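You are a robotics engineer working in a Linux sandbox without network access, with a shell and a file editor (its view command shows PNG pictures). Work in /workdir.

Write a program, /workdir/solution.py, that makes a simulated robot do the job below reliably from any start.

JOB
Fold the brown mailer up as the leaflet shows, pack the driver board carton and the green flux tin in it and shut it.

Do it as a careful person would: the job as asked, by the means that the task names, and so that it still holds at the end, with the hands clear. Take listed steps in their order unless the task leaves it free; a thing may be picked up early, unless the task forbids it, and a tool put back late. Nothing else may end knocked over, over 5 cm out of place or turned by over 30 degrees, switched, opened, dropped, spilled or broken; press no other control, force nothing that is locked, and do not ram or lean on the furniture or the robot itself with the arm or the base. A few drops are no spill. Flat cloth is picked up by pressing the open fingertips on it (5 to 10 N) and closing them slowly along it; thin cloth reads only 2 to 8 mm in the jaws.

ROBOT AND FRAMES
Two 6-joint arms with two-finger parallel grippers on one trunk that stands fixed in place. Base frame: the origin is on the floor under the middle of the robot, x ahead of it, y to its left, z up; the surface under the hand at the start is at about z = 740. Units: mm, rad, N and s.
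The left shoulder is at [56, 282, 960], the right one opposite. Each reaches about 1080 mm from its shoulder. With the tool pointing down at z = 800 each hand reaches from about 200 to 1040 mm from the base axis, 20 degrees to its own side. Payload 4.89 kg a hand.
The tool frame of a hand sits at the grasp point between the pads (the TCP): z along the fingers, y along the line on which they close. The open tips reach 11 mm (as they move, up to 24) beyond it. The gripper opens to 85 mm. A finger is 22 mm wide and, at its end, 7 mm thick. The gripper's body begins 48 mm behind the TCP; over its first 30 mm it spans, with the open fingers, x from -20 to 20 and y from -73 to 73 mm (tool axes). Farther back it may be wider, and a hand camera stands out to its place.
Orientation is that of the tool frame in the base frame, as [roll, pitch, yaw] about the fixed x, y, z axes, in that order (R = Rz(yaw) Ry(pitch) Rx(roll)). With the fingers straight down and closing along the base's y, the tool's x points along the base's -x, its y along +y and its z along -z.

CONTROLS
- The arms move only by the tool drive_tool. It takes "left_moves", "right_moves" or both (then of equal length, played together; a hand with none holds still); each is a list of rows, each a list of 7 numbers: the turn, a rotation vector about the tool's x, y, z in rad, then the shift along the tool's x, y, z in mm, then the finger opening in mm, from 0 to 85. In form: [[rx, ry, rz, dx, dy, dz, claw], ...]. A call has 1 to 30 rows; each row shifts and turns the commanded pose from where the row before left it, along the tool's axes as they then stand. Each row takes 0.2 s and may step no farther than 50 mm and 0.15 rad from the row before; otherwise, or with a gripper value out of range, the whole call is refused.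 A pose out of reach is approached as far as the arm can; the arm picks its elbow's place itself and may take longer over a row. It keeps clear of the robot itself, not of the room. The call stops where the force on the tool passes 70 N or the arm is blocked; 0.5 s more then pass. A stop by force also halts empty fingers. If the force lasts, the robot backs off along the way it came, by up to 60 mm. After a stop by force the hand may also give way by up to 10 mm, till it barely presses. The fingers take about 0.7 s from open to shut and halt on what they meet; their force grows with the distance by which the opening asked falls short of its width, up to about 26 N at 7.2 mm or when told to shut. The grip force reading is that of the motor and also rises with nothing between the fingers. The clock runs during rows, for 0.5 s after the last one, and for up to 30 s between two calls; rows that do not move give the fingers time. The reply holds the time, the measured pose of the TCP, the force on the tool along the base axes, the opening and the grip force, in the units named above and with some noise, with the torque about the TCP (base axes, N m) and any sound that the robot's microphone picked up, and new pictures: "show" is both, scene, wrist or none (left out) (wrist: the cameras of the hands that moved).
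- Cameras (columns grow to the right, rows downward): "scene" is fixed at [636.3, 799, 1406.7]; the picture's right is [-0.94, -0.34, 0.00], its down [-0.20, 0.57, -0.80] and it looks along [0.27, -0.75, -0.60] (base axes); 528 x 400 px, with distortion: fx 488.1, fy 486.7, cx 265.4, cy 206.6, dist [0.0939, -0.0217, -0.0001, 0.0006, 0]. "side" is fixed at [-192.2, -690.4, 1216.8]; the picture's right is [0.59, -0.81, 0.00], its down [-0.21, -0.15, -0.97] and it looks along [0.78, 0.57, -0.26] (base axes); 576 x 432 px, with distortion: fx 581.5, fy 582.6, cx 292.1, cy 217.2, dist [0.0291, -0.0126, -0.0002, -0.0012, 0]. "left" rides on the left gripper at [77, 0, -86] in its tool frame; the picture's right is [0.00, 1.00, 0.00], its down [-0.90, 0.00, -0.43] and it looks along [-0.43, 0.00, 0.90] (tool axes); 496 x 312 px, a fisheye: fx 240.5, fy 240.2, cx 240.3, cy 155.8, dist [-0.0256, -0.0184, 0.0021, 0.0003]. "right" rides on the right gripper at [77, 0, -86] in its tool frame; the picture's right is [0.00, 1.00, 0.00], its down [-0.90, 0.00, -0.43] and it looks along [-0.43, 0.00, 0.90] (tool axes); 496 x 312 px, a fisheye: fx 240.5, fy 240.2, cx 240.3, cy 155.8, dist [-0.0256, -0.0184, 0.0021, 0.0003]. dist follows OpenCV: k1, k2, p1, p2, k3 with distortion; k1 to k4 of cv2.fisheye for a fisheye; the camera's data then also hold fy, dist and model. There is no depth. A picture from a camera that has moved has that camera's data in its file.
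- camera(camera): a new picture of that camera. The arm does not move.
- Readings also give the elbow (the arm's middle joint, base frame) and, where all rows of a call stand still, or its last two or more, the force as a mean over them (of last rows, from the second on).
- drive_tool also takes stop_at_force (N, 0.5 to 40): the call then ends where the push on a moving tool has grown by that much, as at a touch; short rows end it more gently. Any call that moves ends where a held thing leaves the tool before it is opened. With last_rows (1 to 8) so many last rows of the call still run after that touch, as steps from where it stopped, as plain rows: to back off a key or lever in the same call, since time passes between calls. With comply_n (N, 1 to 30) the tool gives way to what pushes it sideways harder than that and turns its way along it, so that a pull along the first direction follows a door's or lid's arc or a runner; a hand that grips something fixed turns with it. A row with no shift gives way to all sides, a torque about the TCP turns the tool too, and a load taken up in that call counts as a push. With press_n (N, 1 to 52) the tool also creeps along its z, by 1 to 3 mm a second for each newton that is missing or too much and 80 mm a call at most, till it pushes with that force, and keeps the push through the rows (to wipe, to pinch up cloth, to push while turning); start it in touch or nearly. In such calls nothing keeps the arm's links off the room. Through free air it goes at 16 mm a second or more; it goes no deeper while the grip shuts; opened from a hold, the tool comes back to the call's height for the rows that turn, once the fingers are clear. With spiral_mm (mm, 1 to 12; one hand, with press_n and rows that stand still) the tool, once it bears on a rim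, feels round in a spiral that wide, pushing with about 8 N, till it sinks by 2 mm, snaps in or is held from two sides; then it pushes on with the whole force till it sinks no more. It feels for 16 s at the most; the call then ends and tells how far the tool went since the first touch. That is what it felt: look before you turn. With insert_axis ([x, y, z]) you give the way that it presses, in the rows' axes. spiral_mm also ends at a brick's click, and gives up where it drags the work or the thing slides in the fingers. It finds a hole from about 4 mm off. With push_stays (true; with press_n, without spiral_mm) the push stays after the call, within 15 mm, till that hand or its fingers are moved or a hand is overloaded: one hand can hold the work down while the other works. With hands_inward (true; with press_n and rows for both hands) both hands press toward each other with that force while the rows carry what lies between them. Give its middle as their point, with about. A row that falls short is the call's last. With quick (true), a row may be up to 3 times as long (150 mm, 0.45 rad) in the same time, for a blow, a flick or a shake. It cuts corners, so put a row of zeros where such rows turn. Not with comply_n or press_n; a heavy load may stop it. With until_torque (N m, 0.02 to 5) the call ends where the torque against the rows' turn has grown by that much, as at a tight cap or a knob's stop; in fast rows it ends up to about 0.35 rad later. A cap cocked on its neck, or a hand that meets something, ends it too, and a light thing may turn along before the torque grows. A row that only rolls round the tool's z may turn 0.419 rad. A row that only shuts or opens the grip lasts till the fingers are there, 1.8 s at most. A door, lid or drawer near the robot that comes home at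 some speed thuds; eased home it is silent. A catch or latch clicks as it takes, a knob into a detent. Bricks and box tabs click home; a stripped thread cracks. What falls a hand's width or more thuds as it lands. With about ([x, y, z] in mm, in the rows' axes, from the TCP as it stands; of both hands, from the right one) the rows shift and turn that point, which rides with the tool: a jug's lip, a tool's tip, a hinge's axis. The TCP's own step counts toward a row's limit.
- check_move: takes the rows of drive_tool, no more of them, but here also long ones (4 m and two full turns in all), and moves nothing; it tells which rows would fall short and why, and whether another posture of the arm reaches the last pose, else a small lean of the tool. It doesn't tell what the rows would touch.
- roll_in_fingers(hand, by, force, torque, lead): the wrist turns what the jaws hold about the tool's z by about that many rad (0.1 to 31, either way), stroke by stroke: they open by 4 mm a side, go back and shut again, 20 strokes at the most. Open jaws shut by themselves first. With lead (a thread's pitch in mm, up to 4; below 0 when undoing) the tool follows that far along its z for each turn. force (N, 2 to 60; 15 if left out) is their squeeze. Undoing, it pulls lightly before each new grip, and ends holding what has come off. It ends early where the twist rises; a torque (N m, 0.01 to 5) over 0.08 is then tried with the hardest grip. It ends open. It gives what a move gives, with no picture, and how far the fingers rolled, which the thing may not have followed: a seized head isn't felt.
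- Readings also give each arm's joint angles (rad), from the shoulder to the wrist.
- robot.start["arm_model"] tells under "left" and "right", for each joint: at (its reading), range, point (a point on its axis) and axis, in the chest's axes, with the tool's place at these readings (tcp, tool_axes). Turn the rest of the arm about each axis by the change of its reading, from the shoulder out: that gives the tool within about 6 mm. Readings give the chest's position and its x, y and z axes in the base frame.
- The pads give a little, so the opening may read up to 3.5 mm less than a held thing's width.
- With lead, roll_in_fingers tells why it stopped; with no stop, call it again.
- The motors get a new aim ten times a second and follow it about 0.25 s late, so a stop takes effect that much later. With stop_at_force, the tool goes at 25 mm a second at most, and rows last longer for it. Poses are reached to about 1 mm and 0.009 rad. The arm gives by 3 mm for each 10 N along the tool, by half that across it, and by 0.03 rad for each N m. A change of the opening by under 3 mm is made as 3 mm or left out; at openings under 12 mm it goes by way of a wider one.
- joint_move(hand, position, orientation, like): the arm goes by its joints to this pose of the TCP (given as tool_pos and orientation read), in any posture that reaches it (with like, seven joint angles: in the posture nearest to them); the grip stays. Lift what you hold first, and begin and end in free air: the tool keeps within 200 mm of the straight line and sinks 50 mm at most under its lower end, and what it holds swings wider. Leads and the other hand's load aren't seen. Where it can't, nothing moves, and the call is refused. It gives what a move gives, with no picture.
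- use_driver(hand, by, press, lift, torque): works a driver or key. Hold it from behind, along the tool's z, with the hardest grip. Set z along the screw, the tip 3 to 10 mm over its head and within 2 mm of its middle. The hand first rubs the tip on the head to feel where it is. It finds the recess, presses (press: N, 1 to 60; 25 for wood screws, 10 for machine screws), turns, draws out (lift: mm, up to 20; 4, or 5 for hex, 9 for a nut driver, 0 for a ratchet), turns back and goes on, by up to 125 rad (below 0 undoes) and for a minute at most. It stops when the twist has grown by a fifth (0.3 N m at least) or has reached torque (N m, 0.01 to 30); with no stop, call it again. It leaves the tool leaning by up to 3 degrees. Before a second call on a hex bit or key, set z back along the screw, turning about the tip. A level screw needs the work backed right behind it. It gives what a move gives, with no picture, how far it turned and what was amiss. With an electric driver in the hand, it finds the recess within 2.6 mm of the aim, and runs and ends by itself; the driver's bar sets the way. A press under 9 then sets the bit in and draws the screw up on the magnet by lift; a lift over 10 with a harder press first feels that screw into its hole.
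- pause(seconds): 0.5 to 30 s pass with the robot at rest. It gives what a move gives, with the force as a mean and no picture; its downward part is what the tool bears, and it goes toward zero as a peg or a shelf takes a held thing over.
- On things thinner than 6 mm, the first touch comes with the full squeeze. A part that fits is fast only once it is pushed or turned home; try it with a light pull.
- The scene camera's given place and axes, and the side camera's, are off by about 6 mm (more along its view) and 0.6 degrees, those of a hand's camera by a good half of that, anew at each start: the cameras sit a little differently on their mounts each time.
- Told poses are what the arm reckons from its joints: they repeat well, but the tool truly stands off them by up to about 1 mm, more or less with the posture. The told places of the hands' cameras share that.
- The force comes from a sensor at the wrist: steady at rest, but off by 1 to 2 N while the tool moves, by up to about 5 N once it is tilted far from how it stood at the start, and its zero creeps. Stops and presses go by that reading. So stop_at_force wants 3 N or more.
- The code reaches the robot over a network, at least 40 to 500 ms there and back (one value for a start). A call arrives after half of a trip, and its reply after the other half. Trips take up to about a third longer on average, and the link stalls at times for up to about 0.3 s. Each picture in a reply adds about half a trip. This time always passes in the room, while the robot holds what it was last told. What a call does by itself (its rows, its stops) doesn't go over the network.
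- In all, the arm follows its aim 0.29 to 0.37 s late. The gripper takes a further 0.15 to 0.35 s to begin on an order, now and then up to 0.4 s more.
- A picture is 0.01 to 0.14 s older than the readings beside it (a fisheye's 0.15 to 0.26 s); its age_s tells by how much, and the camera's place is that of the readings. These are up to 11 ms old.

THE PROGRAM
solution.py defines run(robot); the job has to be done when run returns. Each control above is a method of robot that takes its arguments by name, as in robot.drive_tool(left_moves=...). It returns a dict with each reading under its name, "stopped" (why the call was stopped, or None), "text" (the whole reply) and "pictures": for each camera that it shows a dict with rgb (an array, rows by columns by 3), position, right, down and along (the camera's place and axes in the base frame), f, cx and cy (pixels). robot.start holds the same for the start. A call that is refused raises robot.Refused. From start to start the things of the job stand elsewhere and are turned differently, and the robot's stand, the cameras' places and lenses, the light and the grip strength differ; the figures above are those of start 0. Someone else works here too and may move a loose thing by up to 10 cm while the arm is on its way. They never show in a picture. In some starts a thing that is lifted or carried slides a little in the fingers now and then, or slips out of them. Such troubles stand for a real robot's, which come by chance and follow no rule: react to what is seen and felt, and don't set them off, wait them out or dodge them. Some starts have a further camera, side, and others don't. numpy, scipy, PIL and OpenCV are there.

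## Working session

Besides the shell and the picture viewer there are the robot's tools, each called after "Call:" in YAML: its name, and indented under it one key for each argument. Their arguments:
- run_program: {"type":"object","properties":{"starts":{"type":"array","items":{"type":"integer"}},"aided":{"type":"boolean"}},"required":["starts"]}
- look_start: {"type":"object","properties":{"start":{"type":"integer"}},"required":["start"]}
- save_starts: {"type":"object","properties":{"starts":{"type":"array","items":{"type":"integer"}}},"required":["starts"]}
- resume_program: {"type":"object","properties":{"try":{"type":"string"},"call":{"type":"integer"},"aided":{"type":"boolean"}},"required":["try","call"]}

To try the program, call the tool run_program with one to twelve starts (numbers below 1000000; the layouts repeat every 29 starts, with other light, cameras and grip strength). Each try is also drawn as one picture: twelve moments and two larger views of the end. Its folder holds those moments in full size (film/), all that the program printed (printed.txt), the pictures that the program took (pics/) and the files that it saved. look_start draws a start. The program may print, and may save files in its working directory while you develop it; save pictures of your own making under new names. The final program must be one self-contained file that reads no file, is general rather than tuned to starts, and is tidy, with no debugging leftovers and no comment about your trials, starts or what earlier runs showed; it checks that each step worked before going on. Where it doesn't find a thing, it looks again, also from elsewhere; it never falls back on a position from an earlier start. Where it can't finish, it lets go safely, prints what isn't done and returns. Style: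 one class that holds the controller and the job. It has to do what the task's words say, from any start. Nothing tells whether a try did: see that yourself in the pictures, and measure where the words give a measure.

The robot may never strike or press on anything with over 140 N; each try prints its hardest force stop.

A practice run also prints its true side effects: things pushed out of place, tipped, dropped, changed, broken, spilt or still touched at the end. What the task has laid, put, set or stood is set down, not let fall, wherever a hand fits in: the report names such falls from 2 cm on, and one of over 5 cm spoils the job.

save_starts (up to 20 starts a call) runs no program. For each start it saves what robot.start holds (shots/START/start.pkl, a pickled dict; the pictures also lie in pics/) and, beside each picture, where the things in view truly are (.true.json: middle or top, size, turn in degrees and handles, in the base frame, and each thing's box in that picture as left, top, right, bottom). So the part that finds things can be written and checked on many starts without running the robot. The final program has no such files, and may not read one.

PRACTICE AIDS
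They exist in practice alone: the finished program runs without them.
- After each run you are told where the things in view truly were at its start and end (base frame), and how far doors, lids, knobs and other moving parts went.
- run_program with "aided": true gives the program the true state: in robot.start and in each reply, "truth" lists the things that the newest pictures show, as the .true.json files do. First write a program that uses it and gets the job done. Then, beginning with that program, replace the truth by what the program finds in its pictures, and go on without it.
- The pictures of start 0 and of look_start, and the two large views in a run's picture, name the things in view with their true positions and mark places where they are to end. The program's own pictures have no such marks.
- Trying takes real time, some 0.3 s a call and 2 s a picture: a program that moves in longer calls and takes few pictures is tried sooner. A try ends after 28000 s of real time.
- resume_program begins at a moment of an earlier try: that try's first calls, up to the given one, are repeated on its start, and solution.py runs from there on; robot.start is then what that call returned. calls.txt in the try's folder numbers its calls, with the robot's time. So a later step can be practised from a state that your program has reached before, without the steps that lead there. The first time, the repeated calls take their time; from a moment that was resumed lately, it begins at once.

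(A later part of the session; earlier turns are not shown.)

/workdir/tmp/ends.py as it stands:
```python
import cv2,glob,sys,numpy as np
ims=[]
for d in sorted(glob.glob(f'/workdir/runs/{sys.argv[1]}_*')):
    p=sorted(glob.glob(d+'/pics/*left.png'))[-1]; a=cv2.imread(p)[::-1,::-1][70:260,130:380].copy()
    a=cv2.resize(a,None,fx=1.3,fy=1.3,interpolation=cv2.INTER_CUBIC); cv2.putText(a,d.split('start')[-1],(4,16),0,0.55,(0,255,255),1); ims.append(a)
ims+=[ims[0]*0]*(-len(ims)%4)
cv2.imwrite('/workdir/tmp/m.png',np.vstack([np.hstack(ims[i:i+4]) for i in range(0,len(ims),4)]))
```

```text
truly, at the end (base frame, mm): brown mailer middle [734.0, 186.0, 741.0], turned -90.0 degrees; driver board carton middle [729.0, 221.0, 751.0], turned 1.0 degrees; brown mailer inside top [738.0, 186.0, 743.0], turned -90.0 degrees; green flux tin middle [733.0, 149.0, 751.0], turned 10.0 degrees; brown mailer left wall top middle [733.0, 276.0, 799.0], turned to 91.6 degrees (shut 90.0, open 0.0); brown mailer right wall top middle [734.0, 96.0, 800.0], turned to 87.4 degrees (shut 90.0, open 0.0); brown mailer left front ear middle [701.0, 276.0, 770.0], turned to 89.5 degrees (shut 90.0, open 0.0); brown mailer right front ear middle [702.0, 96.0, 770.0], turned to 89.5 degrees (shut 90.0, open 0.0); brown mailer left outer wall middle [733.0, 280.0, 771.0], turned to 89.5 degrees (shut 90.0, open 0.0); brown mailer right outer wall middle [734.0, 93.0, 771.0], turned to 89.5 degrees (shut 90.0, open 0.0); brown mailer left lid wing middle [734.0, 265.0, 776.0], turned to 98.6 degrees (shut 90.0, open 0.0); brown mailer left inner wall middle [733.0, 273.0, 771.0], turned to 87.7 degrees (shut 90.0, open 0.0); brown mailer right inner wall middle [734.0, 100.0, 771.0], turned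 to 91.8 degrees (shut 90.0, open 0.0); brown mailer right lid wing middle [735.0, 107.0, 776.0], turned to 98.8 degrees (shut 90.0, open 0.0); brown mailer left back ear middle [764.0, 276.0, 769.0], turned to 89.5 degrees (shut 90.0, open 0.0); brown mailer right back ear middle [765.0, 96.0, 769.0], turned to 89.5 degrees (shut 90.0, open 0.0)
truly, parts that move: brown mailer left front ear turns from 90 (shut) to 0 (open) degrees: -0 at the start, -45.7 to 159 on the way, 89.5 at the end; brown mailer front wall turns from 90 (shut) to 0 (open) degrees: 0 at the start, -2.2 to 151.3 on the way, 89.1 at the end; brown mailer right inner wall turns from 90 (shut) to 0 (open) degrees: 0 at the start, 0 to 105.8 on the way, 91.8 at the end; brown mailer right front ear turns from 90 (shut) to 0 (open) degrees: -0 at the start, -45.7 to 156.3 on the way, 89.5 at the end; brown mailer right wall top turns from 90 (shut) to 0 (open) degrees: 0 at the start, -1.5 to 98.7 on the way, 87.4 at the end; brown mailer left outer wall turns from 90 (shut) to 0 (open) degrees: -0 at the start, -0 to 90.2 on the way, 89.5 at the end; brown mailer left wall top turns from 90 (shut) to 0 (open) degrees: 0 at the start, 0 to 99.1 on the way, 91.6 at the end; brown mailer right outer wall turns from 90 (shut) to 0 (open) degrees: -0 at the start, -0.1 to 90.4 on the way, 89.5 at the end
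Trying again, as stopped in row 17 (left hand): the force on the tool passed its limit at 70 N (the readings are from after the stop); the commanded pose is now the measured one.
The mailer is folded, packed and shut.

start 4015: the program ran to its end; ended at 626 s after 239 calls; force stops 0; side effects: none; picture: runs/059_start4015/film.png
truly, at the start (base frame, mm): brown mailer middle [758.0, 60.0, 741.0], turned -76.0 degrees; driver board carton middle [760.0, -244.0, 748.0], turned -66.0 degrees; brown mailer inside top [762.0, 61.0, 743.0], turned -76.0 degrees; green flux tin middle [908.0, -137.0, 748.0], turned 143.0 degrees; duster middle [750.0, -376.0, 757.0], its own corners [[815.0, -286.0, 741.0], [850.0, -381.0, 746.0], [680.0, -388.0, 749.0], [695.0, -299.0, 741.0]], 25% lying open; brown mailer left front ear middle [648.0, 150.0, 741.0], turned to -0.0 degrees (shut 90.0, open 0.0); brown mailer left wall top middle [720.0, 210.0, 741.0], turned to 0.0 degrees (shut 90.0, open 0.0); brown mailer left outer wall middle [728.0, 178.0, 741.0], turned to -0.0 degrees (shut 90.0, open 0.0); brown mailer left inner wall middle [712.0, 241.0, 741.0], turned to 0.0 degrees (shut 90.0, open 0.0); brown mailer front wall middle [675.0, 39.0, 741.0], turned to 0.0 degrees (shut 90.0, open 0.0); green wax stick middle [940.0, -340.0, 775.0], turned -90.0 degrees; brown mailer left back ear middle [811.0, 192.0, 741.0], turned to 0.0 degrees (shut 90.0, open 0.0); brown mailer right inner wall middle [804.0, -121.0, 741.0], turned to 0.0 degrees (shut 90.0, open 0.0); brown mailer right front ear middle [704.0, -72.0, 741.0], turned to -0.0 degrees (shut 90.0, open 0.0); blue polishing block middle [940.0, -410.0, 766.0], turned -90.0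 degrees; brown mailer right wall top middle [796.0, -90.0, 741.0], turned to 0.0 degrees (shut 90.0, open 0.0)
truly, at the end (base frame, mm): brown mailer middle [735.0, 185.0, 741.0], turned -90.0 degrees; driver board carton middle [733.0, 224.0, 751.0], turned 0.0 degrees; brown mailer inside top [739.0, 185.0, 743.0], turned -90.0 degrees; green flux tin middle [734.0, 152.0, 751.0], turned 128.0 degrees; brown mailer right wall top middle [735.0, 95.0, 799.0], turned to 91.0 degrees (shut 90.0, open 0.0); brown mailer left wall top middle [735.0, 276.0, 799.0], turned to 91.8 degrees (shut 90.0, open 0.0); brown mailer right front ear middle [703.0, 95.0, 770.0], turned to 89.5 degrees (shut 90.0, open 0.0); brown mailer left front ear middle [703.0, 275.0, 770.0], turned to 89.5 degrees (shut 90.0, open 0.0); brown mailer right outer wall middle [735.0, 92.0, 771.0], turned to 89.5 degrees (shut 90.0, open 0.0); brown mailer left outer wall middle [735.0, 279.0, 771.0], turned to 89.5 degrees (shut 90.0, open 0.0); brown mailer right inner wall middle [735.0, 99.0, 771.0], turned to 88.3 degrees (shut 90.0, open 0.0); brown mailer right lid wing middle [735.0, 107.0, 776.0], turned to 99.0 degrees (shut 90.0, open 0.0); brown mailer left lid wing middle [735.0, 266.0, 776.0], turned to 95.0 degrees (shut 90.0, open 0.0); brown mailer left inner wall middle [735.0, 272.0, 771.0], turned to 87.5 degrees (shut 90.0, open 0.0); brown mailer right back ear middle [766.0, 95.0, 769.0], turned to 89.5 degrees (shut 90.0, open 0.0); brown mailer left back ear middle [766.0, 276.0, 769.0], turned to 89.5 degrees (shut 90.0, open 0.0)
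truly, parts that move: brown mailer left front ear turns from 90 (shut) to 0 (open) degrees: -0 at the start, -42.5 to 158.2 on the way, 89.5 at the end; brown mailer left wall top turns from 90 (shut) to 0 (open) degrees: 0 at the start, 0 to 99.1 on the way, 91.8 at the end; brown mailer left outer wall turns from 90 (shut) to 0 (open) degrees: -0 at the start, -0 to 90.2 on the way, 89.5 at the end; brown mailer left inner wall turns from 90 (shut) to 0 (open) degrees: 0 at the start, 0 to 107.2 on the way, 87.5 at the end; brown mailer front wall turns from 90 (shut) to 0 (open) degrees: 0 at the start, -2.4 to 150.4 on the way, 89.1 at the end; brown mailer left back ear turns from 90 (shut) to 0 (open) degrees: 0 at the start, -48.8 to 152.5 on the way, 89.5 at the end; brown mailer right inner wall turns from 90 (shut) to 0 (open) degrees: 0 at the start, 0 to 109.1 on the way, 88.3 at the end; brown mailer right front ear turns from 90 (shut) to 0 (open) degrees: -0 at the start, -42.5 to 155.2 on the way, 89.5 at the end
Trying again, as the green flux tin is not in the fingers.
The mailer is folded, packed and shut.

start 4021: the program ran to its end; ended at 695 s after 288 calls; force stops 0; side effects: none; picture: runs/059_start4021/film.png
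truly, at the start (base frame, mm): brown mailer middle [783.0, 170.0, 741.0], turned -156.0 degrees; driver board carton middle [713.0, -127.0, 748.0], turned 137.0 degrees; brown mailer inside top [784.0, 166.0, 743.0], turned -156.0 degrees; green flux tin middle [641.0, -27.0, 748.0], turned -12.0 degrees; brown mailer right front ear middle [644.0, 201.0, 741.0], turned to -0.0 degrees (shut 90.0, open 0.0); brown mailer front wall middle [748.0, 248.0, 741.0], turned to 0.0 degrees (shut 90.0, open 0.0); brown mailer right wall top middle [641.0, 108.0, 741.0], turned to -0.0 degrees (shut 90.0, open 0.0); brown mailer right outer wall middle [670.0, 120.0, 741.0], turned to -0.0 degrees (shut 90.0, open 0.0); brown mailer right inner wall middle [612.0, 95.0, 741.0], turned to -0.0 degrees (shut 90.0, open 0.0); duster middle [749.0, -276.0, 757.0], its own corners [[815.0, -186.0, 741.0], [849.0, -281.0, 746.0], [680.0, -288.0, 749.0], [695.0, -199.0, 741.0]], 25% lying open; brown mailer right back ear middle [711.0, 46.0, 741.0], turned to 0.0 degrees (shut 90.0, open 0.0); brown mailer right lid wing middle [756.0, -28.0, 741.0], turned to 0.0 degrees (shut 90.0, open 0.0); brown mailer left front ear middle [854.0, 293.0, 741.0], turned to -0.0 degrees (shut 90.0, open 0.0); brown mailer back wall middle [817.0, 91.0, 741.0], turned to -0.0 degrees (shut 90.0, open 0.0)
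truly, at the end (base frame, mm): brown mailer middle [736.0, 184.0, 741.0], turned -90.0 degrees; driver board carton middle [733.0, 222.0, 751.0], turned -180.0 degrees; brown mailer inside top [740.0, 184.0, 743.0], turned -90.0 degrees; green flux tin middle [733.0, 150.0, 751.0], turned -48.0 degrees; brown mailer left wall top middle [735.0, 274.0, 799.0], turned to 91.9 degrees (shut 90.0, open 0.0); brown mailer right wall top middle [736.0, 94.0, 799.0], turned to 91.7 degrees (shut 90.0, open 0.0); brown mailer left front ear middle [703.0, 274.0, 770.0], turned to 89.5 degrees (shut 90.0, open 0.0); brown mailer right front ear middle [704.0, 94.0, 770.0], turned to 89.5 degrees (shut 90.0, open 0.0); brown mailer left outer wall middle [735.0, 277.0, 771.0], turned to 89.5 degrees (shut 90.0, open 0.0); brown mailer right outer wall middle [736.0, 90.0, 771.0], turned to 89.5 degrees (shut 90.0, open 0.0); brown mailer left lid wing middle [736.0, 264.0, 776.0], turned to 95.3 degrees (shut 90.0, open 0.0); brown mailer left inner wall middle [735.0, 270.0, 771.0], turned to 87.4 degrees (shut 90.0, open 0.0); brown mailer right lid wing middle [736.0, 104.0, 776.0], turned to 96.9 degrees (shut 90.0, open 0.0); brown mailer right inner wall middle [736.0, 98.0, 771.0], turned to 87.6 degrees (shut 90.0, open 0.0); brown mailer left back ear middle [766.0, 274.0, 769.0], turned to 89.5 degrees (shut 90.0, open 0.0); brown mailer right back ear middle [767.0, 94.0, 769.0], turned to 89.5 degrees (shut 90.0, open 0.0)
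truly, parts that move: brown mailer right front ear turns from 90 (shut) to 0 (open) degrees: -0 at the start, -49.1 to 152.3 on the way, 89.5 at the end; brown mailer front wall turns from 90 (shut) to 0 (open) degrees: 0 at the start, -2.3 to 152.2 on the way, 89.1 at the end; brown mailer right wall top turns from 90 (shut) to 0 (open) degrees: -0 at the start, -1.3 to 98.7 on the way, 91.7 at the end; brown mailer right outer wall turns from 90 (shut) to 0 (open) degrees: -0 at the start, -0.1 to 90.4 on the way, 89.5 at the end; brown mailer right inner wall turns from 90 (shut) to 0 (open) degrees: -0 at the start, -0 to 104.3 on the way, 87.6 at the end; brown mailer right back ear turns from 90 (shut) to 0 (open) degrees: 0 at the start, -50.2 to 153.5 on the way, 89.5 at the end; brown mailer right lid wing turns from 90 (shut) to 0 (open) degrees: 0 at the start, 0 to 169.2 on the way, 96.9 at the end; brown mailer left front ear turns from 90 (shut) to 0 (open) degrees: -0 at the start, -49.1 to 152.7 on the way, 89.5 at the end
Trying again, as the green flux tin is not in the fingers.
Trying again, as the green flux tin is not in the fingers.
The mailer is folded, packed and shut.

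start 4019: the program ran to its end; ended at 652 s after 250 calls; force stops 0; side effects: none; picture: runs/059_start4019/film.png
truly, at the start (base frame, mm): brown mailer middle [825.0, 279.0, 741.0], turned -49.0 degrees; driver board carton middle [757.0, 52.0, 748.0], turned -42.0 degrees; brown mailer inside top [828.0, 281.0, 743.0], turned -49.0 degrees; green flux tin middle [808.0, -137.0, 748.0], turned -97.0 degrees; duster middle [749.0, -276.0, 757.0], its own corners [[815.0, -186.0, 741.0], [849.0, -281.0, 746.0], [680.0, -288.0, 749.0], [695.0, -199.0, 741.0]], 25% lying open; brown mailer left front ear middle [687.0, 311.0, 741.0], turned to -0.0 degrees (shut 90.0, open 0.0); brown mailer left inner wall middle [704.0, 421.0, 741.0], turned to 0.0 degrees (shut 90.0, open 0.0); brown mailer left wall top middle [724.0, 396.0, 741.0], turned to 0.0 degrees (shut 90.0, open 0.0); brown mailer left outer wall middle [746.0, 372.0, 741.0], turned to -0.0 degrees (shut 90.0, open 0.0); brown mailer front wall middle [761.0, 223.0, 741.0], turned to 0.0 degrees (shut 90.0, open 0.0); brown mailer left back ear middle [814.0, 421.0, 741.0], turned to 0.0 degrees (shut 90.0, open 0.0); green wax stick middle [940.0, -240.0, 775.0], turned -90.0 degrees
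truly, at the end (base frame, mm): brown mailer middle [737.0, 185.0, 741.0], turned -90.0 degrees; driver board carton middle [734.0, 224.0, 751.0], turned 0.0 degrees; brown mailer inside top [741.0, 185.0, 743.0], turned -90.0 degrees; green flux tin middle [737.0, 151.0, 751.0], turned -156.0 degrees; brown mailer right wall top middle [737.0, 95.0, 799.0], turned to 91.5 degrees (shut 90.0, open 0.0); brown mailer left wall top middle [737.0, 276.0, 799.0], turned to 91.6 degrees (shut 90.0, open 0.0); brown mailer right front ear middle [705.0, 95.0, 770.0], turned to 89.5 degrees (shut 90.0, open 0.0); brown mailer left front ear middle [705.0, 275.0, 770.0], turned to 89.5 degrees (shut 90.0, open 0.0); brown mailer right outer wall middle [737.0, 92.0, 771.0], turned to 89.5 degrees (shut 90.0, open 0.0); brown mailer left outer wall middle [737.0, 279.0, 771.0], turned to 89.5 degrees (shut 90.0, open 0.0); brown mailer left lid wing middle [737.0, 266.0, 776.0], turned to 94.1 degrees (shut 90.0, open 0.0); brown mailer right lid wing middle [737.0, 106.0, 776.0], turned to 96.3 degrees (shut 90.0, open 0.0); brown mailer right inner wall middle [737.0, 99.0, 771.0], turned to 87.8 degrees (shut 90.0, open 0.0); brown mailer left inner wall middle [737.0, 272.0, 771.0], turned to 87.7 degrees (shut 90.0, open 0.0); brown mailer right back ear middle [768.0, 95.0, 769.0], turned to 89.5 degrees (shut 90.0, open 0.0); brown mailer left back ear middle [768.0, 275.0, 769.0], turned to 89.5 degrees (shut 90.0, open 0.0)
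truly, parts that move: brown mailer left front ear turns from 90 (shut) to 0 (open) degrees: -0 at the start, -41.5 to 156.2 on the way, 89.5 at the end; brown mailer left inner wall turns from 90 (shut) to 0 (open) degrees: 0 at the start, 0 to 109.2 on the way, 87.7 at the end; brown mailer left wall top turns from 90 (shut) to 0 (open) degrees: 0 at the start, 0 to 99.1 on the way, 91.6 at the end; brown mailer left outer wall turns from 90 (shut) to 0 (open) degrees: -0 at the start, -0 to 90.3 on the way, 89.5 at the end; brown mailer front wall turns from 90 (shut) to 0 (open) degrees: 0 at the start, -2.4 to 150.2 on the way, 89.1 at the end; brown mailer left back ear turns from 90 (shut) to 0 (open) degrees: 0 at the start, -42.1 to 154.1 on the way, 89.5 at the end; brown mailer right front ear turns from 90 (shut) to 0 (open) degrees: -0 at the start, -41.5 to 155.7 on the way, 89.5 at the end; brown mailer right outer wall turns from 90 (shut) to 0 (open) degrees: -0 at the start, -0.1 to 90.4 on the way, 89.5 at the end
The mailer is folded, packed and shut.

start 4014: the program ran to its end; ended at 631 s after 257 calls; force stops 0; side effects: none; picture: runs/059_start4014/film.png
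truly, at the start (base frame, mm): brown mailer middle [777.0, 140.0, 741.0], turned -97.0 degrees; driver board carton middle [794.0, -138.0, 748.0], turned -176.0 degrees; brown mailer inside top [781.0, 140.0, 743.0], turned -97.0 degrees; green flux tin middle [654.0, -84.0, 748.0], turned 106.0 degrees; brown mailer left front ear middle [706.0, 264.0, 741.0], turned to -0.0 degrees (shut 90.0, open 0.0); brown mailer right front ear middle [680.0, 36.0, 741.0], turned to -0.0 degrees (shut 90.0, open 0.0); brown mailer right inner wall middle [755.0, -45.0, 741.0], turned to 0.0 degrees (shut 90.0, open 0.0); brown mailer left inner wall middle [798.0, 326.0, 741.0], turned to 0.0 degrees (shut 90.0, open 0.0); duster middle [749.0, -326.0, 757.0], its own corners [[815.0, -236.0, 741.0], [849.0, -331.0, 746.0], [680.0, -338.0, 749.0], [695.0, -249.0, 741.0]], 25% lying open; brown mailer left wall top middle [794.0, 294.0, 741.0], turned to 0.0 degrees (shut 90.0, open 0.0); brown mailer right wall top middle [759.0, -13.0, 741.0], turned to 0.0 degrees (shut 90.0, open 0.0); brown mailer left outer wall middle [791.0, 262.0, 741.0], turned to -0.0 degrees (shut 90.0, open 0.0); brown mailer right outer wall middle [763.0, 19.0, 741.0], turned to -0.0 degrees (shut 90.0, open 0.0); brown mailer front wall middle [692.0, 150.0, 741.0], turned to 0.0 degrees (shut 90.0, open 0.0); brown mailer left back ear middle [873.0, 245.0, 741.0], turned to 0.0 degrees (shut 90.0, open 0.0); brown mailer right back ear middle [847.0, 17.0, 741.0], turned to 0.0 degrees (shut 90.0, open 0.0)
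truly, at the end (base frame, mm): brown mailer middle [736.0, 185.0, 741.0], turned -90.0 degrees; driver board carton middle [735.0, 223.0, 751.0], turned -180.0 degrees; brown mailer inside top [740.0, 185.0, 743.0], turned -90.0 degrees; green flux tin middle [736.0, 151.0, 751.0], turned 20.0 degrees; brown mailer right wall top middle [735.0, 95.0, 799.0], turned to 91.2 degrees (shut 90.0, open 0.0); brown mailer left wall top middle [736.0, 275.0, 799.0], turned to 91.8 degrees (shut 90.0, open 0.0); brown mailer right front ear middle [703.0, 95.0, 770.0], turned to 89.5 degrees (shut 90.0, open 0.0); brown mailer left front ear middle [704.0, 275.0, 770.0], turned to 89.5 degrees (shut 90.0, open 0.0); brown mailer right outer wall middle [735.0, 92.0, 771.0], turned to 89.5 degrees (shut 90.0, open 0.0); brown mailer left outer wall middle [736.0, 279.0, 771.0], turned to 89.5 degrees (shut 90.0, open 0.0); brown mailer right lid wing middle [736.0, 106.0, 776.0], turned to 97.0 degrees (shut 90.0, open 0.0); brown mailer right inner wall middle [735.0, 99.0, 771.0], turned to 88.1 degrees (shut 90.0, open 0.0); brown mailer left lid wing middle [736.0, 265.0, 776.0], turned to 94.4 degrees (shut 90.0, open 0.0); brown mailer left inner wall middle [736.0, 271.0, 771.0], turned to 87.5 degrees (shut 90.0, open 0.0); brown mailer right back ear middle [766.0, 95.0, 769.0], turned to 89.5 degrees (shut 90.0, open 0.0); brown mailer left back ear middle [767.0, 275.0, 769.0], turned to 89.5 degrees (shut 90.0, open 0.0)
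truly, parts that move: brown mailer left front ear turns from 90 (shut) to 0 (open) degrees: -0 at the start, -45.6 to 156.3 on the way, 89.5 at the end; brown mailer right front ear turns from 90 (shut) to 0 (open) degrees: -0 at the start, -45.6 to 154.1 on the way, 89.5 at the end; brown mailer right inner wall turns from 90 (shut) to 0 (open) degrees: 0 at the start, 0 to 109.2 on the way, 88.1 at the end; brown mailer left inner wall turns from 90 (shut) to 0 (open) degrees: 0 at the start, 0 to 108.4 on the way, 87.5 at the end; brown mailer left wall top turns from 90 (shut) to 0 (open) degrees: 0 at the start, 0 to 99 on the way, 91.8 at the end; brown mailer right wall top turns from 90 (shut) to 0 (open) degrees: 0 at the start, -1.3 to 98.4 on the way, 91.2 at the end; brown mailer left outer wall turns from 90 (shut) to 0 (open) degrees: -0 at the start, -0 to 90.2 on the way, 89.5 at the end; brown mailer right outer wall turns from 90 (shut) to 0 (open) degrees: -0 at the start, -0.1 to 90.4 on the way, 89.5 at the end
The mailer is folded, packed and shut.

start 4005: the program ran to its end; ended at 565 s after 219 calls; force stops 0; side effects: none; picture: runs/059_start4005/film.png
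truly, at the start (base frame, mm): brown mailer middle [785.0, 204.0, 741.0], turned -89.0 degrees; driver board carton middle [734.0, -98.0, 748.0], turned -85.0 degrees; brown mailer inside top [789.0, 204.0, 743.0], turned -89.0 degrees; green flux tin middle [921.0, -22.0, 748.0], turned -5.0 degrees; brown mailer left front ear middle [699.0, 318.0, 741.0], turned to -0.0 degrees (shut 90.0, open 0.0); duster middle [749.0, -226.0, 757.0], its own corners [[815.0, -136.0, 741.0], [849.0, -231.0, 746.0], [680.0, -238.0, 749.0], [695.0, -149.0, 741.0]], 25% lying open; brown mailer front wall middle [699.0, 204.0, 741.0], turned to 0.0 degrees (shut 90.0, open 0.0); brown mailer left outer wall middle [783.0, 327.0, 741.0], turned to -0.0 degrees (shut 90.0, open 0.0); brown mailer left wall top middle [783.0, 359.0, 741.0], turned to 0.0 degrees (shut 90.0, open 0.0); brown mailer left inner wall middle [783.0, 391.0, 741.0], turned to 0.0 degrees (shut 90.0, open 0.0); brown mailer left back ear middle [868.0, 320.0, 741.0], turned to 0.0 degrees (shut 90.0, open 0.0); brown mailer right front ear middle [702.0, 89.0, 741.0], turned to -0.0 degrees (shut 90.0, open 0.0); brown mailer back wall middle [870.0, 205.0, 741.0], turned to -0.0 degrees (shut 90.0, open 0.0); brown mailer right inner wall middle [787.0, 18.0, 741.0], turned to 0.0 degrees (shut 90.0, open 0.0); brown mailer right outer wall middle [786.0, 82.0, 741.0], turned to -0.0 degrees (shut 90.0, open 0.0); green wax stick middle [940.0, -190.0, 775.0], turned -90.0 degrees
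truly, at the end (base frame, mm): brown mailer middle [737.0, 184.0, 741.0], turned -90.0 degrees; driver board carton middle [734.0, 221.0, 751.0], turned -179.0 degrees; brown mailer inside top [741.0, 184.0, 743.0], turned -90.0 degrees; green flux tin middle [739.0, 149.0, 751.0], turned -34.0 degrees; brown mailer right wall top middle [736.0, 93.0, 799.0], turned to 91.3 degrees (shut 90.0, open 0.0); brown mailer left wall top middle [737.0, 274.0, 799.0], turned to 91.9 degrees (shut 90.0, open 0.0); brown mailer right front ear middle [704.0, 94.0, 770.0], turned to 89.5 degrees (shut 90.0, open 0.0); brown mailer left front ear middle [705.0, 274.0, 770.0], turned to 89.5 degrees (shut 90.0, open 0.0); brown mailer right outer wall middle [736.0, 90.0, 771.0], turned to 89.5 degrees (shut 90.0, open 0.0); brown mailer left outer wall middle [737.0, 277.0, 771.0], turned to 89.5 degrees (shut 90.0, open 0.0); brown mailer right inner wall middle [736.0, 97.0, 771.0], turned to 88.0 degrees (shut 90.0, open 0.0); brown mailer right lid wing middle [737.0, 105.0, 776.0], turned to 98.5 degrees (shut 90.0, open 0.0); brown mailer left lid wing middle [737.0, 264.0, 776.0], turned to 95.8 degrees (shut 90.0, open 0.0); brown mailer left inner wall middle [737.0, 270.0, 771.0], turned to 87.4 degrees (shut 90.0, open 0.0); brown mailer right back ear middle [767.0, 93.0, 769.0], turned to 89.5 degrees (shut 90.0, open 0.0); brown mailer left back ear middle [768.0, 274.0, 769.0], turned to 89.5 degrees (shut 90.0, open 0.0)
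truly, parts that move: brown mailer left front ear turns from 90 (shut) to 0 (open) degrees: -0 at the start, -45.1 to 155.1 on the way, 89.5 at the end; brown mailer front wall turns from 90 (shut) to 0 (open) degrees: 0 at the start, -2.5 to 151.1 on the way, 89.1 at the end; brown mailer left outer wall turns from 90 (shut) to 0 (open) degrees: -0 at the start, -0 to 90.3 on the way, 89.5 at the end; brown mailer left wall top turns from 90 (shut) to 0 (open) degrees: 0 at the start, 0 to 99 on the way, 91.9 at the end; brown mailer left inner wall turns from 90 (shut) to 0 (open) degrees: 0 at the start, 0 to 109.2 on the way, 87.4 at the end; brown mailer left back ear turns from 90 (shut) to 0 (open) degrees: 0 at the start, -45.1 to 154.7 on the way, 89.5 at the end; brown mailer right front ear turns from 90 (shut) to 0 (open) degrees: -0 at the start, -45.1 to 153.4 on the way, 89.5 at the end; brown mailer back wall turns from 90 (shut) to 0 (open) degrees: -0 at the start, -0.8 to 153.1 on the way, 91.3 at the end
The mailer is folded, packed and shut.

start 4024: the program ran to its end; ended at 668 s after 255 calls; force stops 0; side effects: none; picture: runs/059_start4024/film.png
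truly, at the start (base frame, mm): brown mailer middle [887.0, 90.0, 741.0], turned 92.0 degrees; driver board carton middle [703.0, -115.0, 748.0], turned 145.0 degrees; brown mailer inside top [883.0, 90.0, 743.0], turned 92.0 degrees; green flux tin middle [824.0, -215.0, 748.0], turned 50.0 degrees; brown mailer right lid wing middle [713.0, 187.0, 741.0], turned to 0.0 degrees (shut 90.0, open 0.0); brown mailer tuck flap middle [638.0, 81.0, 741.0], turned to -0.0 degrees (shut 90.0, open 0.0); brown mailer lid middle [718.0, 84.0, 741.0], turned to -0.0 degrees (shut 90.0, open 0.0); brown mailer right back ear middle [799.0, 202.0, 741.0], turned to 0.0 degrees (shut 90.0, open 0.0); duster middle [699.0, -326.0, 757.0], its own corners [[765.0, -236.0, 741.0], [799.0, -331.0, 746.0], [630.0, -338.0, 749.0], [645.0, -249.0, 741.0]], 25% lying open; brown mailer back wall middle [802.0, 87.0, 741.0], turned to -0.0 degrees (shut 90.0, open 0.0); brown mailer right inner wall middle [880.0, 277.0, 741.0], turned to 0.0 degrees (shut 90.0, open 0.0); brown mailer left lid wing middle [721.0, -19.0, 741.0], turned to 0.0 degrees (shut 90.0, open 0.0); brown mailer right wall top middle [882.0, 245.0, 741.0], turned to 0.0 degrees (shut 90.0, open 0.0); brown mailer right outer wall middle [883.0, 213.0, 741.0], turned to -0.0 degrees (shut 90.0, open 0.0)
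truly, at the end (base frame, mm): brown mailer middle [685.0, 187.0, 741.0], turned -90.0 degrees; driver board carton middle [682.0, 225.0, 751.0], turned -180.0 degrees; brown mailer inside top [689.0, 187.0, 743.0], turned -90.0 degrees; green flux tin middle [685.0, 152.0, 751.0], turned 34.0 degrees; brown mailer right wall top middle [684.0, 97.0, 800.0], turned to 87.8 degrees (shut 90.0, open 0.0); brown mailer left wall top middle [685.0, 277.0, 799.0], turned to 92.0 degrees (shut 90.0, open 0.0); brown mailer left front ear middle [653.0, 277.0, 770.0], turned to 89.5 degrees (shut 90.0, open 0.0); brown mailer right front ear middle [652.0, 97.0, 770.0], turned to 89.5 degrees (shut 90.0, open 0.0); brown mailer left outer wall middle [685.0, 280.0, 771.0], turned to 89.5 degrees (shut 90.0, open 0.0); brown mailer right outer wall middle [684.0, 93.0, 771.0], turned to 89.5 degrees (shut 90.0, open 0.0); brown mailer left lid wing middle [686.0, 267.0, 776.0], turned to 96.2 degrees (shut 90.0, open 0.0); brown mailer right inner wall middle [684.0, 100.0, 771.0], turned to 91.5 degrees (shut 90.0, open 0.0); brown mailer right lid wing middle [685.0, 107.0, 776.0], turned to 96.9 degrees (shut 90.0, open 0.0); brown mailer left inner wall middle [685.0, 273.0, 771.0], turned to 87.3 degrees (shut 90.0, open 0.0); brown mailer left back ear middle [716.0, 277.0, 769.0], turned to 89.5 degrees (shut 90.0, open 0.0); brown mailer right back ear middle [715.0, 97.0, 769.0], turned to 89.5 degrees (shut 90.0, open 0.0)
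truly, parts that move: brown mailer right lid wing turns from 90 (shut) to 0 (open) degrees: 0 at the start, 0 to 170.5 on the way, 96.9 at the end; brown mailer tuck flap turns from 90 (shut) to 0 (open) degrees: -0 at the start, -0.6 to 116.9 on the way, 88.5 at the end; brown mailer lid turns from 90 (shut) to 0 (open) degrees: -0 at the start, -7.4 to 91.1 on the way, 91.1 at the end; brown mailer right back ear turns from 90 (shut) to 0 (open) degrees: 0 at the start, -47.6 to 149.9 on the way, 89.5 at the end; brown mailer back wall turns from 90 (shut) to 0 (open) degrees: -0 at the start, -0.8 to 153.7 on the way, 91.3 at the end; brown mailer right inner wall turns from 90 (shut) to 0 (open) degrees: 0 at the start, 0 to 108.6 on the way, 91.5 at the end; brown mailer left lid wing turns from 90 (shut) to 0 (open) degrees: 0 at the start, 0 to 167.5 on the way, 96.2 at the end; brown mailer right wall top turns from 90 (shut) to 0 (open) degrees: 0 at the start, -1.4 to 98.6 on the way, 87.8 at the end
The mailer is folded, packed and shut.
```

```bash
cd /workdir && cmp solution.py tmp/final_v4.py && python3 tmp/ends.py 059 && grep -n -i "stop" runs/059_start4011/calls.txt | cut -c1-260 | head -20; head -3 runs/059_start4011/calls.txt | cut -c1-300
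```

```text
1 2.6 s drive_tool
2 2.6 s camera
3 2.8 s camera
```

View /workdir/tmp/m.png

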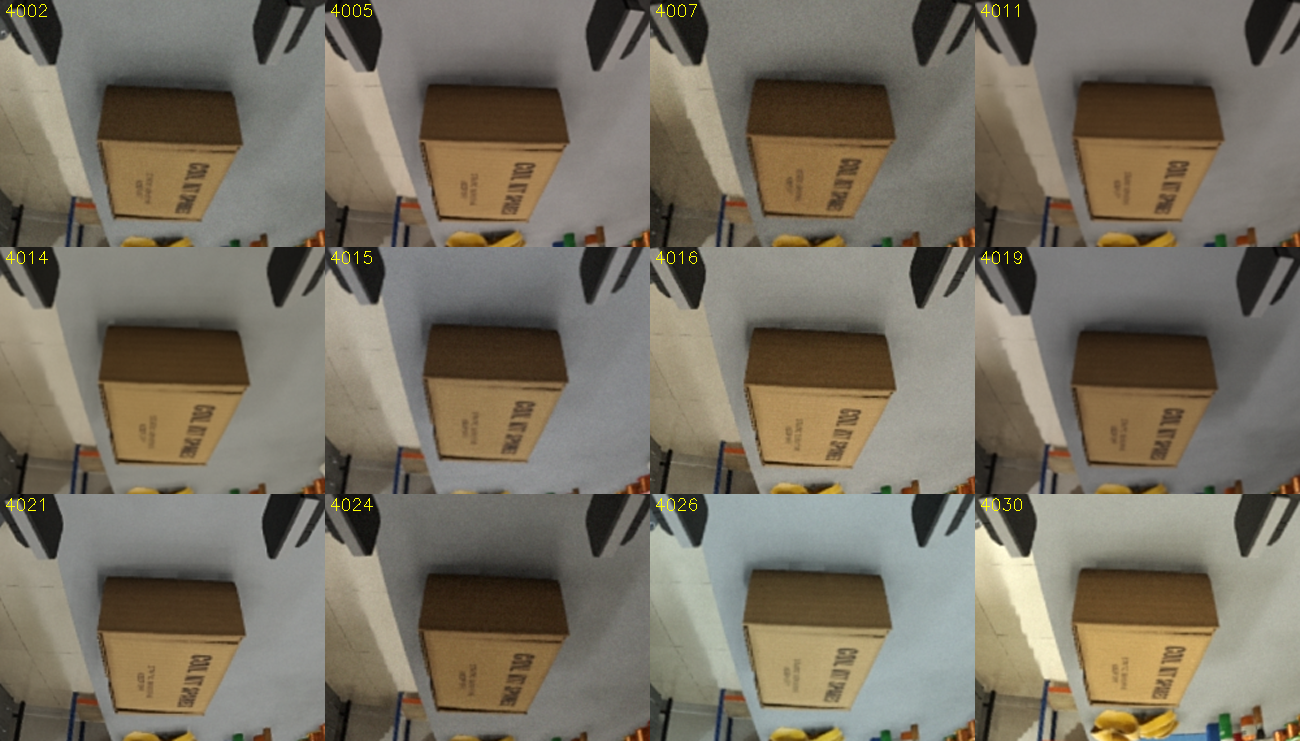

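```bash
cd /workdir && for s in 4011 4005 4015 4021; do echo "== $s"; python3 - $s <<'P'
import sys,glob,os
d=f'runs/059_start{sys.argv[1]}'
L=[l.split() for l in open(d+'/calls.txt')]
pics={int(os.path.basename(f)[:3]):os.path.basename(f)[4] for f in glob.glob(d+'/pics/*.png')}
out=[];t0=0
for l in L:
    n,t=int(l[0]),float(l[1])
    out.append(f"[{n}{pics.get(n,'?').upper()}]" if l[3]=='camera' else f"{t-t0:.0f}"); t0=t
print(' '.join(out))
P
done; ls runs/059_start4011/film
```

```text
== 4011
3 [2L] [3R] 2 [5L] [6R] 9 [8?] 3 2 [11?] 2 2 2 1 3 2 2 2 3 [21?] [22?] 2 [24?] [25?] 10 [27L] 4 2 6 1 2 [33?] 5 [35?] 4 [37?] 4 [39?] 4 3 [42L] 4 [44?] 3 5 2 2 1 3 [51?] 8 2 1 1 2 1 6 4 3 4 1 3 4 [65?] 3 1 4 2 1 4 1 2 3 [75?] 8 2 1 5 3 6 4 1 2 4 [86?] 4 2 1 4 6 4 2 2 [95?] 5 2 1 2 3 2 [102?] 5 1 3 6 3 2 7 2 2 4 [113?] 5 2 2 2 3 2 2 3 5 4 1 2 2 4 1 2 2 1 4 1 2 3 [136?] 4 2 3 6 2 2 6 2 2 4 [147?] 5 2 5 4 2 2 4 1 2 2 1 4 3 [161?] 6 2 6 3 2 2 [168?] 5 7 1 3 4 [174?] 5 2 1 2 2 2 3 7 1 3 4 [186?] 5 2 2 1 2 3 [193?] 3 3 [196?] 2 [198L] 2 2 [201?] 2 2 3 2 5 3 2 2 3 3 [212?] 3 3 [215?] 3 3 [218?] 2 [220?] 1 2 [223?] 1 2 2 1 2 3 2 2 2 [233?] 1 2 [236?] 1 2 2 2 4 3 2 2 3 3 [247?] 3 4 1 4 3 7 2 5 3 1 3 3 4 [261?] 5
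== 4005
2 [2L] [3R] 2 [5L] [6R] 10 [8?] 4 2 5 1 2 [14?] 5 [16?] 4 [18?] 4 [20L] 3 3 [23?] 4 [25L] 3 6 2 2 1 3 [32?] 8 2 1 1 2 1 6 4 3 5 1 3 4 [46?] 3 1 6 3 6 4 1 2 4 [56?] 4 2 1 4 6 4 2 2 [65?] 5 2 1 2 3 2 [72?] 4 1 3 6 2 2 6 3 2 4 [83?] 5 2 2 1 3 2 2 2 5 4 1 2 2 4 1 2 2 1 4 1 2 3 [106?] 4 2 3 6 2 2 6 2 2 4 [117?] 5 2 5 4 2 2 4 1 2 2 1 4 3 [131?] 6 2 6 3 2 2 [138?] 5 7 1 4 4 [144?] 5 2 1 2 2 2 3 7 1 3 4 [156?] 5 2 2 1 2 3 [163?] 4 3 [166?] 2 [168?] 2 4 [171?] 2 2 2 2 6 3 2 2 3 3 [182?] 3 3 [185?] 4 3 [188?] 2 [190?] 1 2 [193R] 1 2 2 2 4 3 2 2 4 3 [204R] 3 5 1 4 3 7 2 5 3 1 3 3 5 [218?] 6
== 4015
3 [2L] [3R] 2 [5?] [6L] 10 [8?] 4 2 6 1 3 [14?] 5 2 2 1 3 [20?] 6 [22?] 4 [24?] 4 [26L] 4 3 [29L] 4 [31L] 3 8 2 1 1 3 1 5 5 3 5 1 3 4 [46?] 3 1 6 3 7 5 1 2 4 [56?] 5 2 2 4 7 4 2 2 [65?] 6 2 1 2 3 3 [72?] 4 1 2 6 3 3 7 2 2 4 [83?] 5 2 3 2 3 3 2 2 5 4 1 2 3 4 1 2 3 1 4 1 2 3 [106?] 4 2 3 6 2 3 6 2 2 4 [117?] 5 2 5 4 2 3 4 1 2 3 1 4 3 [131?] 6 2 6 3 3 3 [138?] 5 7 1 4 4 [144?] 5 2 1 2 2 2 3 7 1 3 4 [156?] 5 2 2 1 2 3 [163?] 3 3 [166?] 2 [168?] 2 3 [171?] 2 2 2 2 5 3 2 2 3 3 [182?] 3 3 [185?] 3 3 [188?] 2 [190?] 1 2 [193R] 2 2 2 1 2 1 2 3 [202?] 8 3 [205?] 3 3 [208?] 2 [210?] 1 2 [213?] 2 2 2 2 5 3 2 2 3 3 [224L] 3 4 1 4 3 7 2 5 3 1 3 3 4 [238?] 6
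== 4021
2 [2L] [3R] 2 [5L] [6R] 9 [8?] 3 2 [11?] 2 2 3 1 2 1 2 3 [20?] [21?] 2 [23?] [24L] 10 [26?] 3 3 [29?] 2 2 2 1 1 1 2 1 2 3 [40?] [41?] 2 [43?] [44?] 9 [46?] 2 2 [49L] 2 2 2 2 4 2 2 2 3 [59R] [60?] 2 [62?] [63?] 9 [65?] 4 2 4 1 2 [71?] 5 2 6 1 4 [77R] 4 2 4 1 2 [83?] 5 [85?] 4 [87L] 4 [89?] 3 3 [92?] 4 [94?] 3 6 2 2 1 3 [101?] 8 2 1 1 3 1 6 5 3 4 1 3 3 [115?] 3 1 5 3 6 4 1 2 3 [125?] 4 3 1 4 6 5 2 2 [134?] 5 2 1 2 3 2 [141L] 3 1 2 6 2 3 6 2 2 4 [152?] 5 2 2 2 4 3 2 2 5 4 1 2 2 4 1 2 3 1 4 1 2 3 [175?] 4 2 3 6 2 2 6 2 2 4 [186?] 5 2 5 4 2 2 4 1 2 2 1 4 3 [200?] 6 2 6 3 2 2 [207?] 5 7 1 3 4 [213?] 5 2 1 2 2 2 3 7 1 3 4 [225?] 5 2 2 1 2 3 [232?] 3 3 [235?] 2 [237?] 2 3 [240?] 2 2 2 2 4 3 2 2 3 3 [251?] 3 3 [254?] 3 3 [257?] 2 [259?] 1 2 [262?] 2 2 2 2 5 3 2 2 3 3 [273L] 3 4 1 5 3 7 2 5 3 1 3 4 4 [287?] 6
00_0s.png
01_26s.png
02_57s.png
03_93s.png
04_120s.png
05_150s.png
06_197s.png
07_251s.png
08_314s.png
09_413s.png
10_522s.png
11_646s.png
```

```bash
cd /workdir && sed -n 62,80p runs/059_start4011/calls.txt; ls runs/059_start4011/pics | grep png | tr '\n' ' ' | cut -c1-600; python3 - <<'P'
import cv2,glob,numpy as np
def pics(s): return [f for f in sorted(glob.glob(f'/workdir/runs/059_start{s}/pics/*.png')) if '000_' not in f]
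def cams(s): return [int(l.split()[0]) for l in open(f'/workdir/runs/059_start{s}/calls.txt') if 'camera' in l]
a=dict(zip(cams(4011),pics(4011))); b=dict(zip(cams(4005),pics(4005)))
print(a[65],a[75],a[86],b[46])
ims=[cv2.imread(f) for f in (a[65],a[75],a[86],b[46])]
film=[cv2.resize(cv2.imread(f),(496,376)) for f in sorted(glob.glob('/workdir/runs/059_start4011/film/*'))[5:7]]
cv2.imwrite('/workdir/tmp/m.png',cv2.resize(np.vstack([np.hstack(ims[:2]),np.hstack(ims[2:]),np.hstack(film)]),None,fx=1.2,fy=1.2))
P
```

```text
62 139.6 s drive_tool
63 142.3 s drive_tool
64 145.8 s drive_tool
65 145.9 s camera
66 149.1 s drive_tool
67 150.4 s drive_tool
68 154.4 s drive_tool
69 156.3 s drive_tool
70 157.7 s drive_tool
71 161.2 s drive_tool
72 162.5 s drive_tool
73 164.2 s drive_tool
74 166.8 s drive_tool
75 166.9 s camera
76 174.7 s drive_tool
77 176.6 s drive_tool
78 177.9 s drive_tool
79 183.2 s drive_tool
80 185.9 s drive_tool
000_left.png 000_right.png 000_scene.png 000_side.png 002_left.png 003_right.png 005_left.png 006_right.png 010_right.png 014_right.png 027_left.png 028_right.png 030_left.png 031_right.png 034_left.png 042_left.png 045_left.png 047_left.png 050_left.png 054_right.png 056_right.png 066_left.png 085_left.png 097_left.png 111_left.png 122_left.png 130_left.png 144_right.png 170_left.png 182_left.png 198_left.png 206_left.png 213_left.png 226_right.png 234_left.png 237_right.png 239_right.png 242_right.png 254_left.png 257_left.png 260_right.png 262_right.png 266_right.png 276_right.png 279_right
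/workdir/runs/059_start4011/pics/085_left.png /workdir/runs/059_start4011/pics/097_left.png /workdir/runs/059_start4011/pics/111_left.png /workdir/runs/059_start4005/pics/061_left.png
```

View /workdir/tmp/m.png

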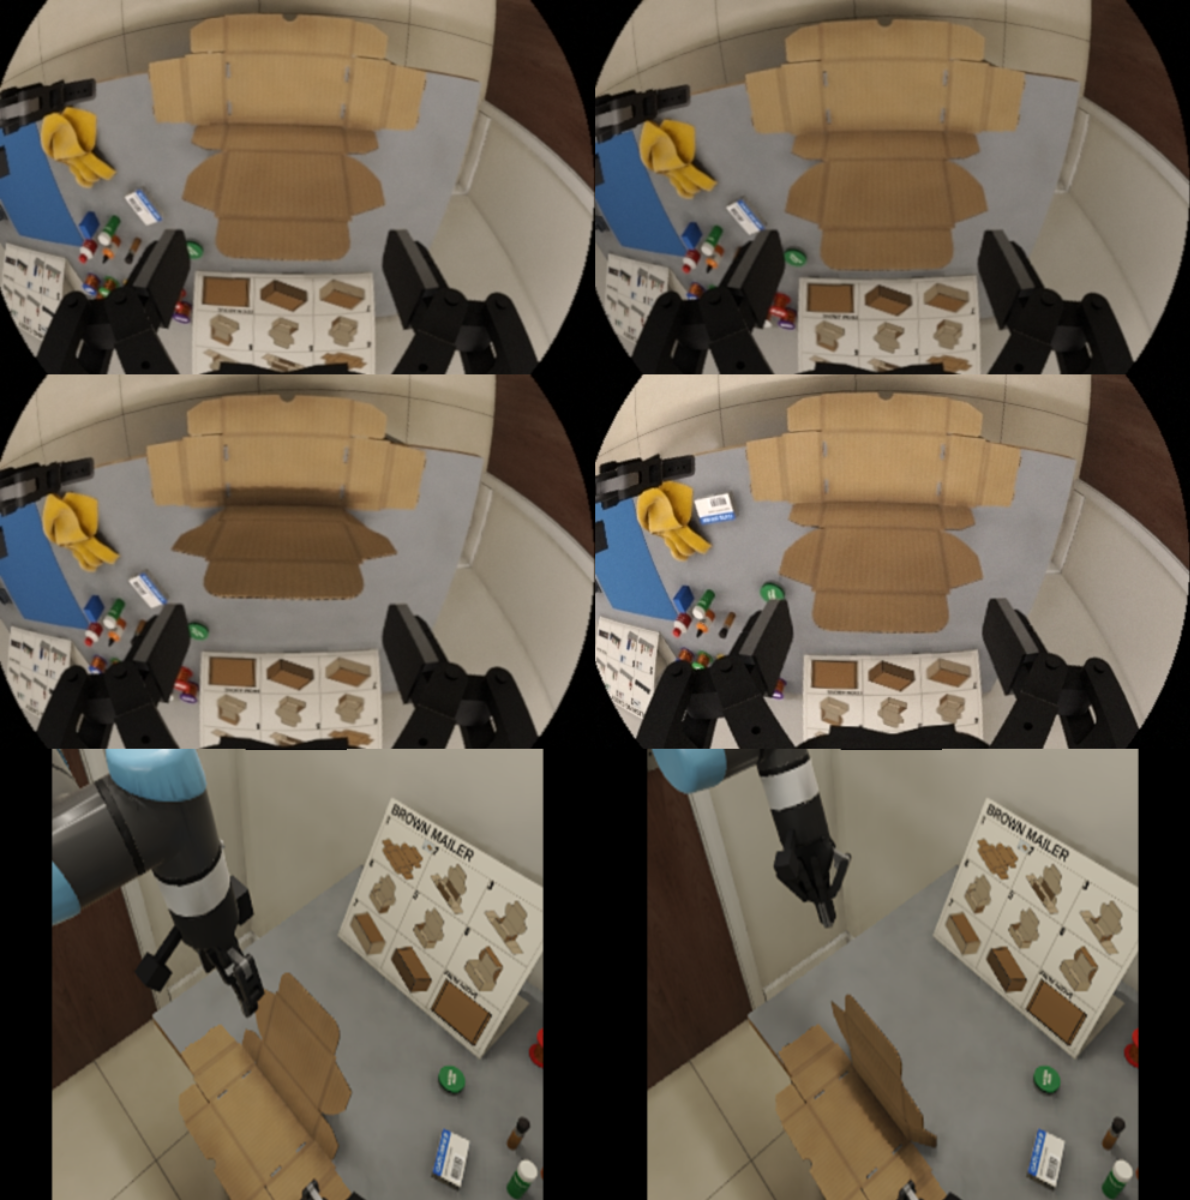

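```bash
cd /workdir && cat dev/wrap.py; ls dev
```

```text
# ======== dev wrapper ========
import pickle, sys, traceback, zlib, base64
np.set_printoptions(precision=1, suppress=True, linewidth=200)
CFG = dict(override=False, first=0, last=99, snap=None)
SHORT = lambda n: ''.join(w[0] if w != 'wing' else 'W' for w in n.split()) + ('p' if n == 'flap' else '')
class Quit(Exception): pass
class Proxy:
    def __init__(s, r, job): s.r = r; s.start = r.start; s.Refused = r.Refused; s.n = 0; s.job = job
    def __getattr__(s, k):
        def f(**kw):
            s.n += 1; o = getattr(s.r, k)(**kw); s.job.take(o); return o
        return f
class Dev(MailerJob):
    def __init__(s, r):
        s.parts = {}; s.rec = []; s.stage = 'init'; s.take(r.start)
        start = r.start
        if CFG['snap']:
            snap = pickle.loads(zlib.decompress(base64.b64decode(CFG['snap'])))
            p = Proxy(r, s); p.start = dict(snap['start'], **{k: v for k, v in start.items() if k != 'arm_model'})
            super().__init__(p)
            s.at_edge = CFG['first'] > 1; s.__dict__.update(snap['vars'])
        else: super().__init__(Proxy(r, s))
        s.start0 = {k: s.robot.start[k] for k in s.robot.start if k != 'pictures' and k != 'truth'}
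    def take(s, o):
        for t in o.get('truth') or []: s.parts[t['name'].replace('brown mailer ', '').replace('tuck ', '').replace('lid wing', 'wing')] = t
    def out(s, *a):
        with open('log.txt', 'a') as f: print(*a, file=f)
    def true(s):
        m = s.parts.get('brown mailer')
        if not m: return {}
        return dict({n: t['now'] for n, t in s.parts.items() if n in PANELS and 'now' in t}, x=m['centre'][0], y=m['centre'][1], yaw=m['yaw'])
    def tline(s):
        t = s.true()
        if not t: return ''
        m = s.parts['brown mailer']; d = (vec(*m['centre']) - s.point(0, 0, 0)) @ s.box_axes()
        return f"box({d[0]:.0f} {d[1]:.0f} {d[2]:.0f}){wrap(t['yaw']-s.state['yaw']):.1f}" + (f" t{m['tilt']}" if m['tilt'] else '') + ' ' + ' '.join(
            f'{SHORT(n)}={t[n]:.0f}' for n in PANELS if n in t and abs(t[n] - s.state[n]) > CFG.get('tol', 4))
    def drive(s, paths, *a, **kw):
        f = sys._getframe(1)
        while f.f_code.co_name in ('move', 'drive', 'press'): f = f.f_back
        try: return super().drive(paths, *a, **kw)
        finally:
            o = s.reading; t = f"  {s.robot.n} {o['clock']:.0f}s {f.f_code.co_name}:{f.f_lineno}"; Q = s.box_axes(); v = lambda x: '(' + ' '.join(f'{c:.0f}' for c in x) + ')'
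            for h in SIDE:
                p, R = s.measured(h); t += ' ' + h[0].upper()
                if h in paths: t += v((p + R[:, 2] * tip_length(min(85, s.gap(h))) - s.point(0, 0, 0)) @ Q) + f'g{s.gap(h):.0f}'
                t += 'F' + v(vec(*o[h + '_ft_force']) @ Q)
            s.out(t, s.tline(), o.get('heard') or '', ('STOP ' + o['stopped'][11:110]) if o['stopped'] else '')
    def picture(s, hand):
        v = super().picture(hand); f = sys._getframe(1); names = []
        while f: names.append(f.f_code.co_name); f = f.f_back
        s.rec.append(dict(tag=s.stage, by=names[:5], cam=hand, n=s.robot.n, state=dict(s.state), edge=s.edge, tint=dict(s.table_tint), parts=dict(s.parts), true=s.true(),
                          pic={k: v[k] for k in v if k not in ('card', 'table', 'white', 'green', 'blue', 'known', 'tinge')},
                          o={k: x for k, x in s.reading.items() if k.startswith(('left', 'right'))}))
        return v
    def fit_mailer(s, views, free):
        r = s.share = super().fit_mailer(views, free)
        if s.stage in ('clear_the_way', 'place_blank'): s.out(f'# fit {len(views)} share {r:.2f} at', vec(s.state['x'], s.state['y'], s.state['yaw']), s.tline())
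        return r
    def find_edge(s, views):
        r = super().find_edge(views); s.out('# edge', r, s.edge and round(s.edge, 1)); return r
    def find_item(s, name, *a, **kw):
        r = super().find_item(name, *a, **kw); t = s.parts.get(name)
        s.out('# item', name[-6:], r and (r[0], r[1]), t and ('true', t['centre'], t['yaw'], t['tilt'], 'inbox', (vec(*t['centre']) - s.point(0, 0, 0)) @ s.box_axes())); return r
    def choose_grip(s, *a):
        r = super().choose_grip(*a); s.out('# grip', r[0], round(r[1]), r[2]); return r
    def fit_folds(s, view, creases):
        r = super().fit_folds(view, creases)
        s.out(f'# look {r} {s.share:.2f}', {SHORT(c): round(s.state[c]) for c in creases}, f"E={s.state['x']-s.edge:.0f}", s.tline())
        if CFG['override']:
            t = s.true(); s.state.update({k: t[k] for k in (*creases, 'x', 'y', 'yaw') if k in t})
        return r
    def clear_hands(s):
        s.out('# FAILED', repr(sys.exc_info()[1])[:200])
        if CFG.get('once'): raise Quit
        super().clear_hands()
    def attempt(s, step, *a):
        s.stage = step.__name__ + ''.join('_' + x.split()[-1] for x in a); s.i += 1
        s.out(f'## {s.i} {s.stage} call {s.robot.n} {s.reading["clock"]:.0f}s')
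        keep = {k: getattr(s, k) for k in ('aim', 'off_aim', 'holder', 'taken', 'at_edge', 'state', 'table_tint', 'edge', 'items', 'parts', 'reading')}
        keep['reading'] = {k: x for k, x in s.reading.items() if k not in ('pictures', 'truth')}
        pickle.dump(dict(vars=keep, start=s.start0, n=s.robot.n), open(f'snap{s.i}.pkl', 'wb'))
        try: return super().attempt(step, *a)
        finally: pickle.dump(s.rec, open('rec.pkl', 'wb'))
    def steps(s):
        s.i = CFG['first'] - 1
        return super().steps()[CFG['first']:CFG['last'] + 1]
def run(robot):
    j = Dev(robot)
    try: exp(j) if CFG.get('exp') else j.run()
    except Quit: pass
    except Exception: j.out(traceback.format_exc()); raise
    j.out('## end', f'{j.reading["clock"]:.0f}s', {SHORT(k): round(v) for k, v in j.true().items()})
dry.py
dry2.py
e1.py
e2.py
e3.py
e4.py
e5.py
e6.py
geo.py
items.py
kin.py
lib.py
lib_030.py
wrap.py
```

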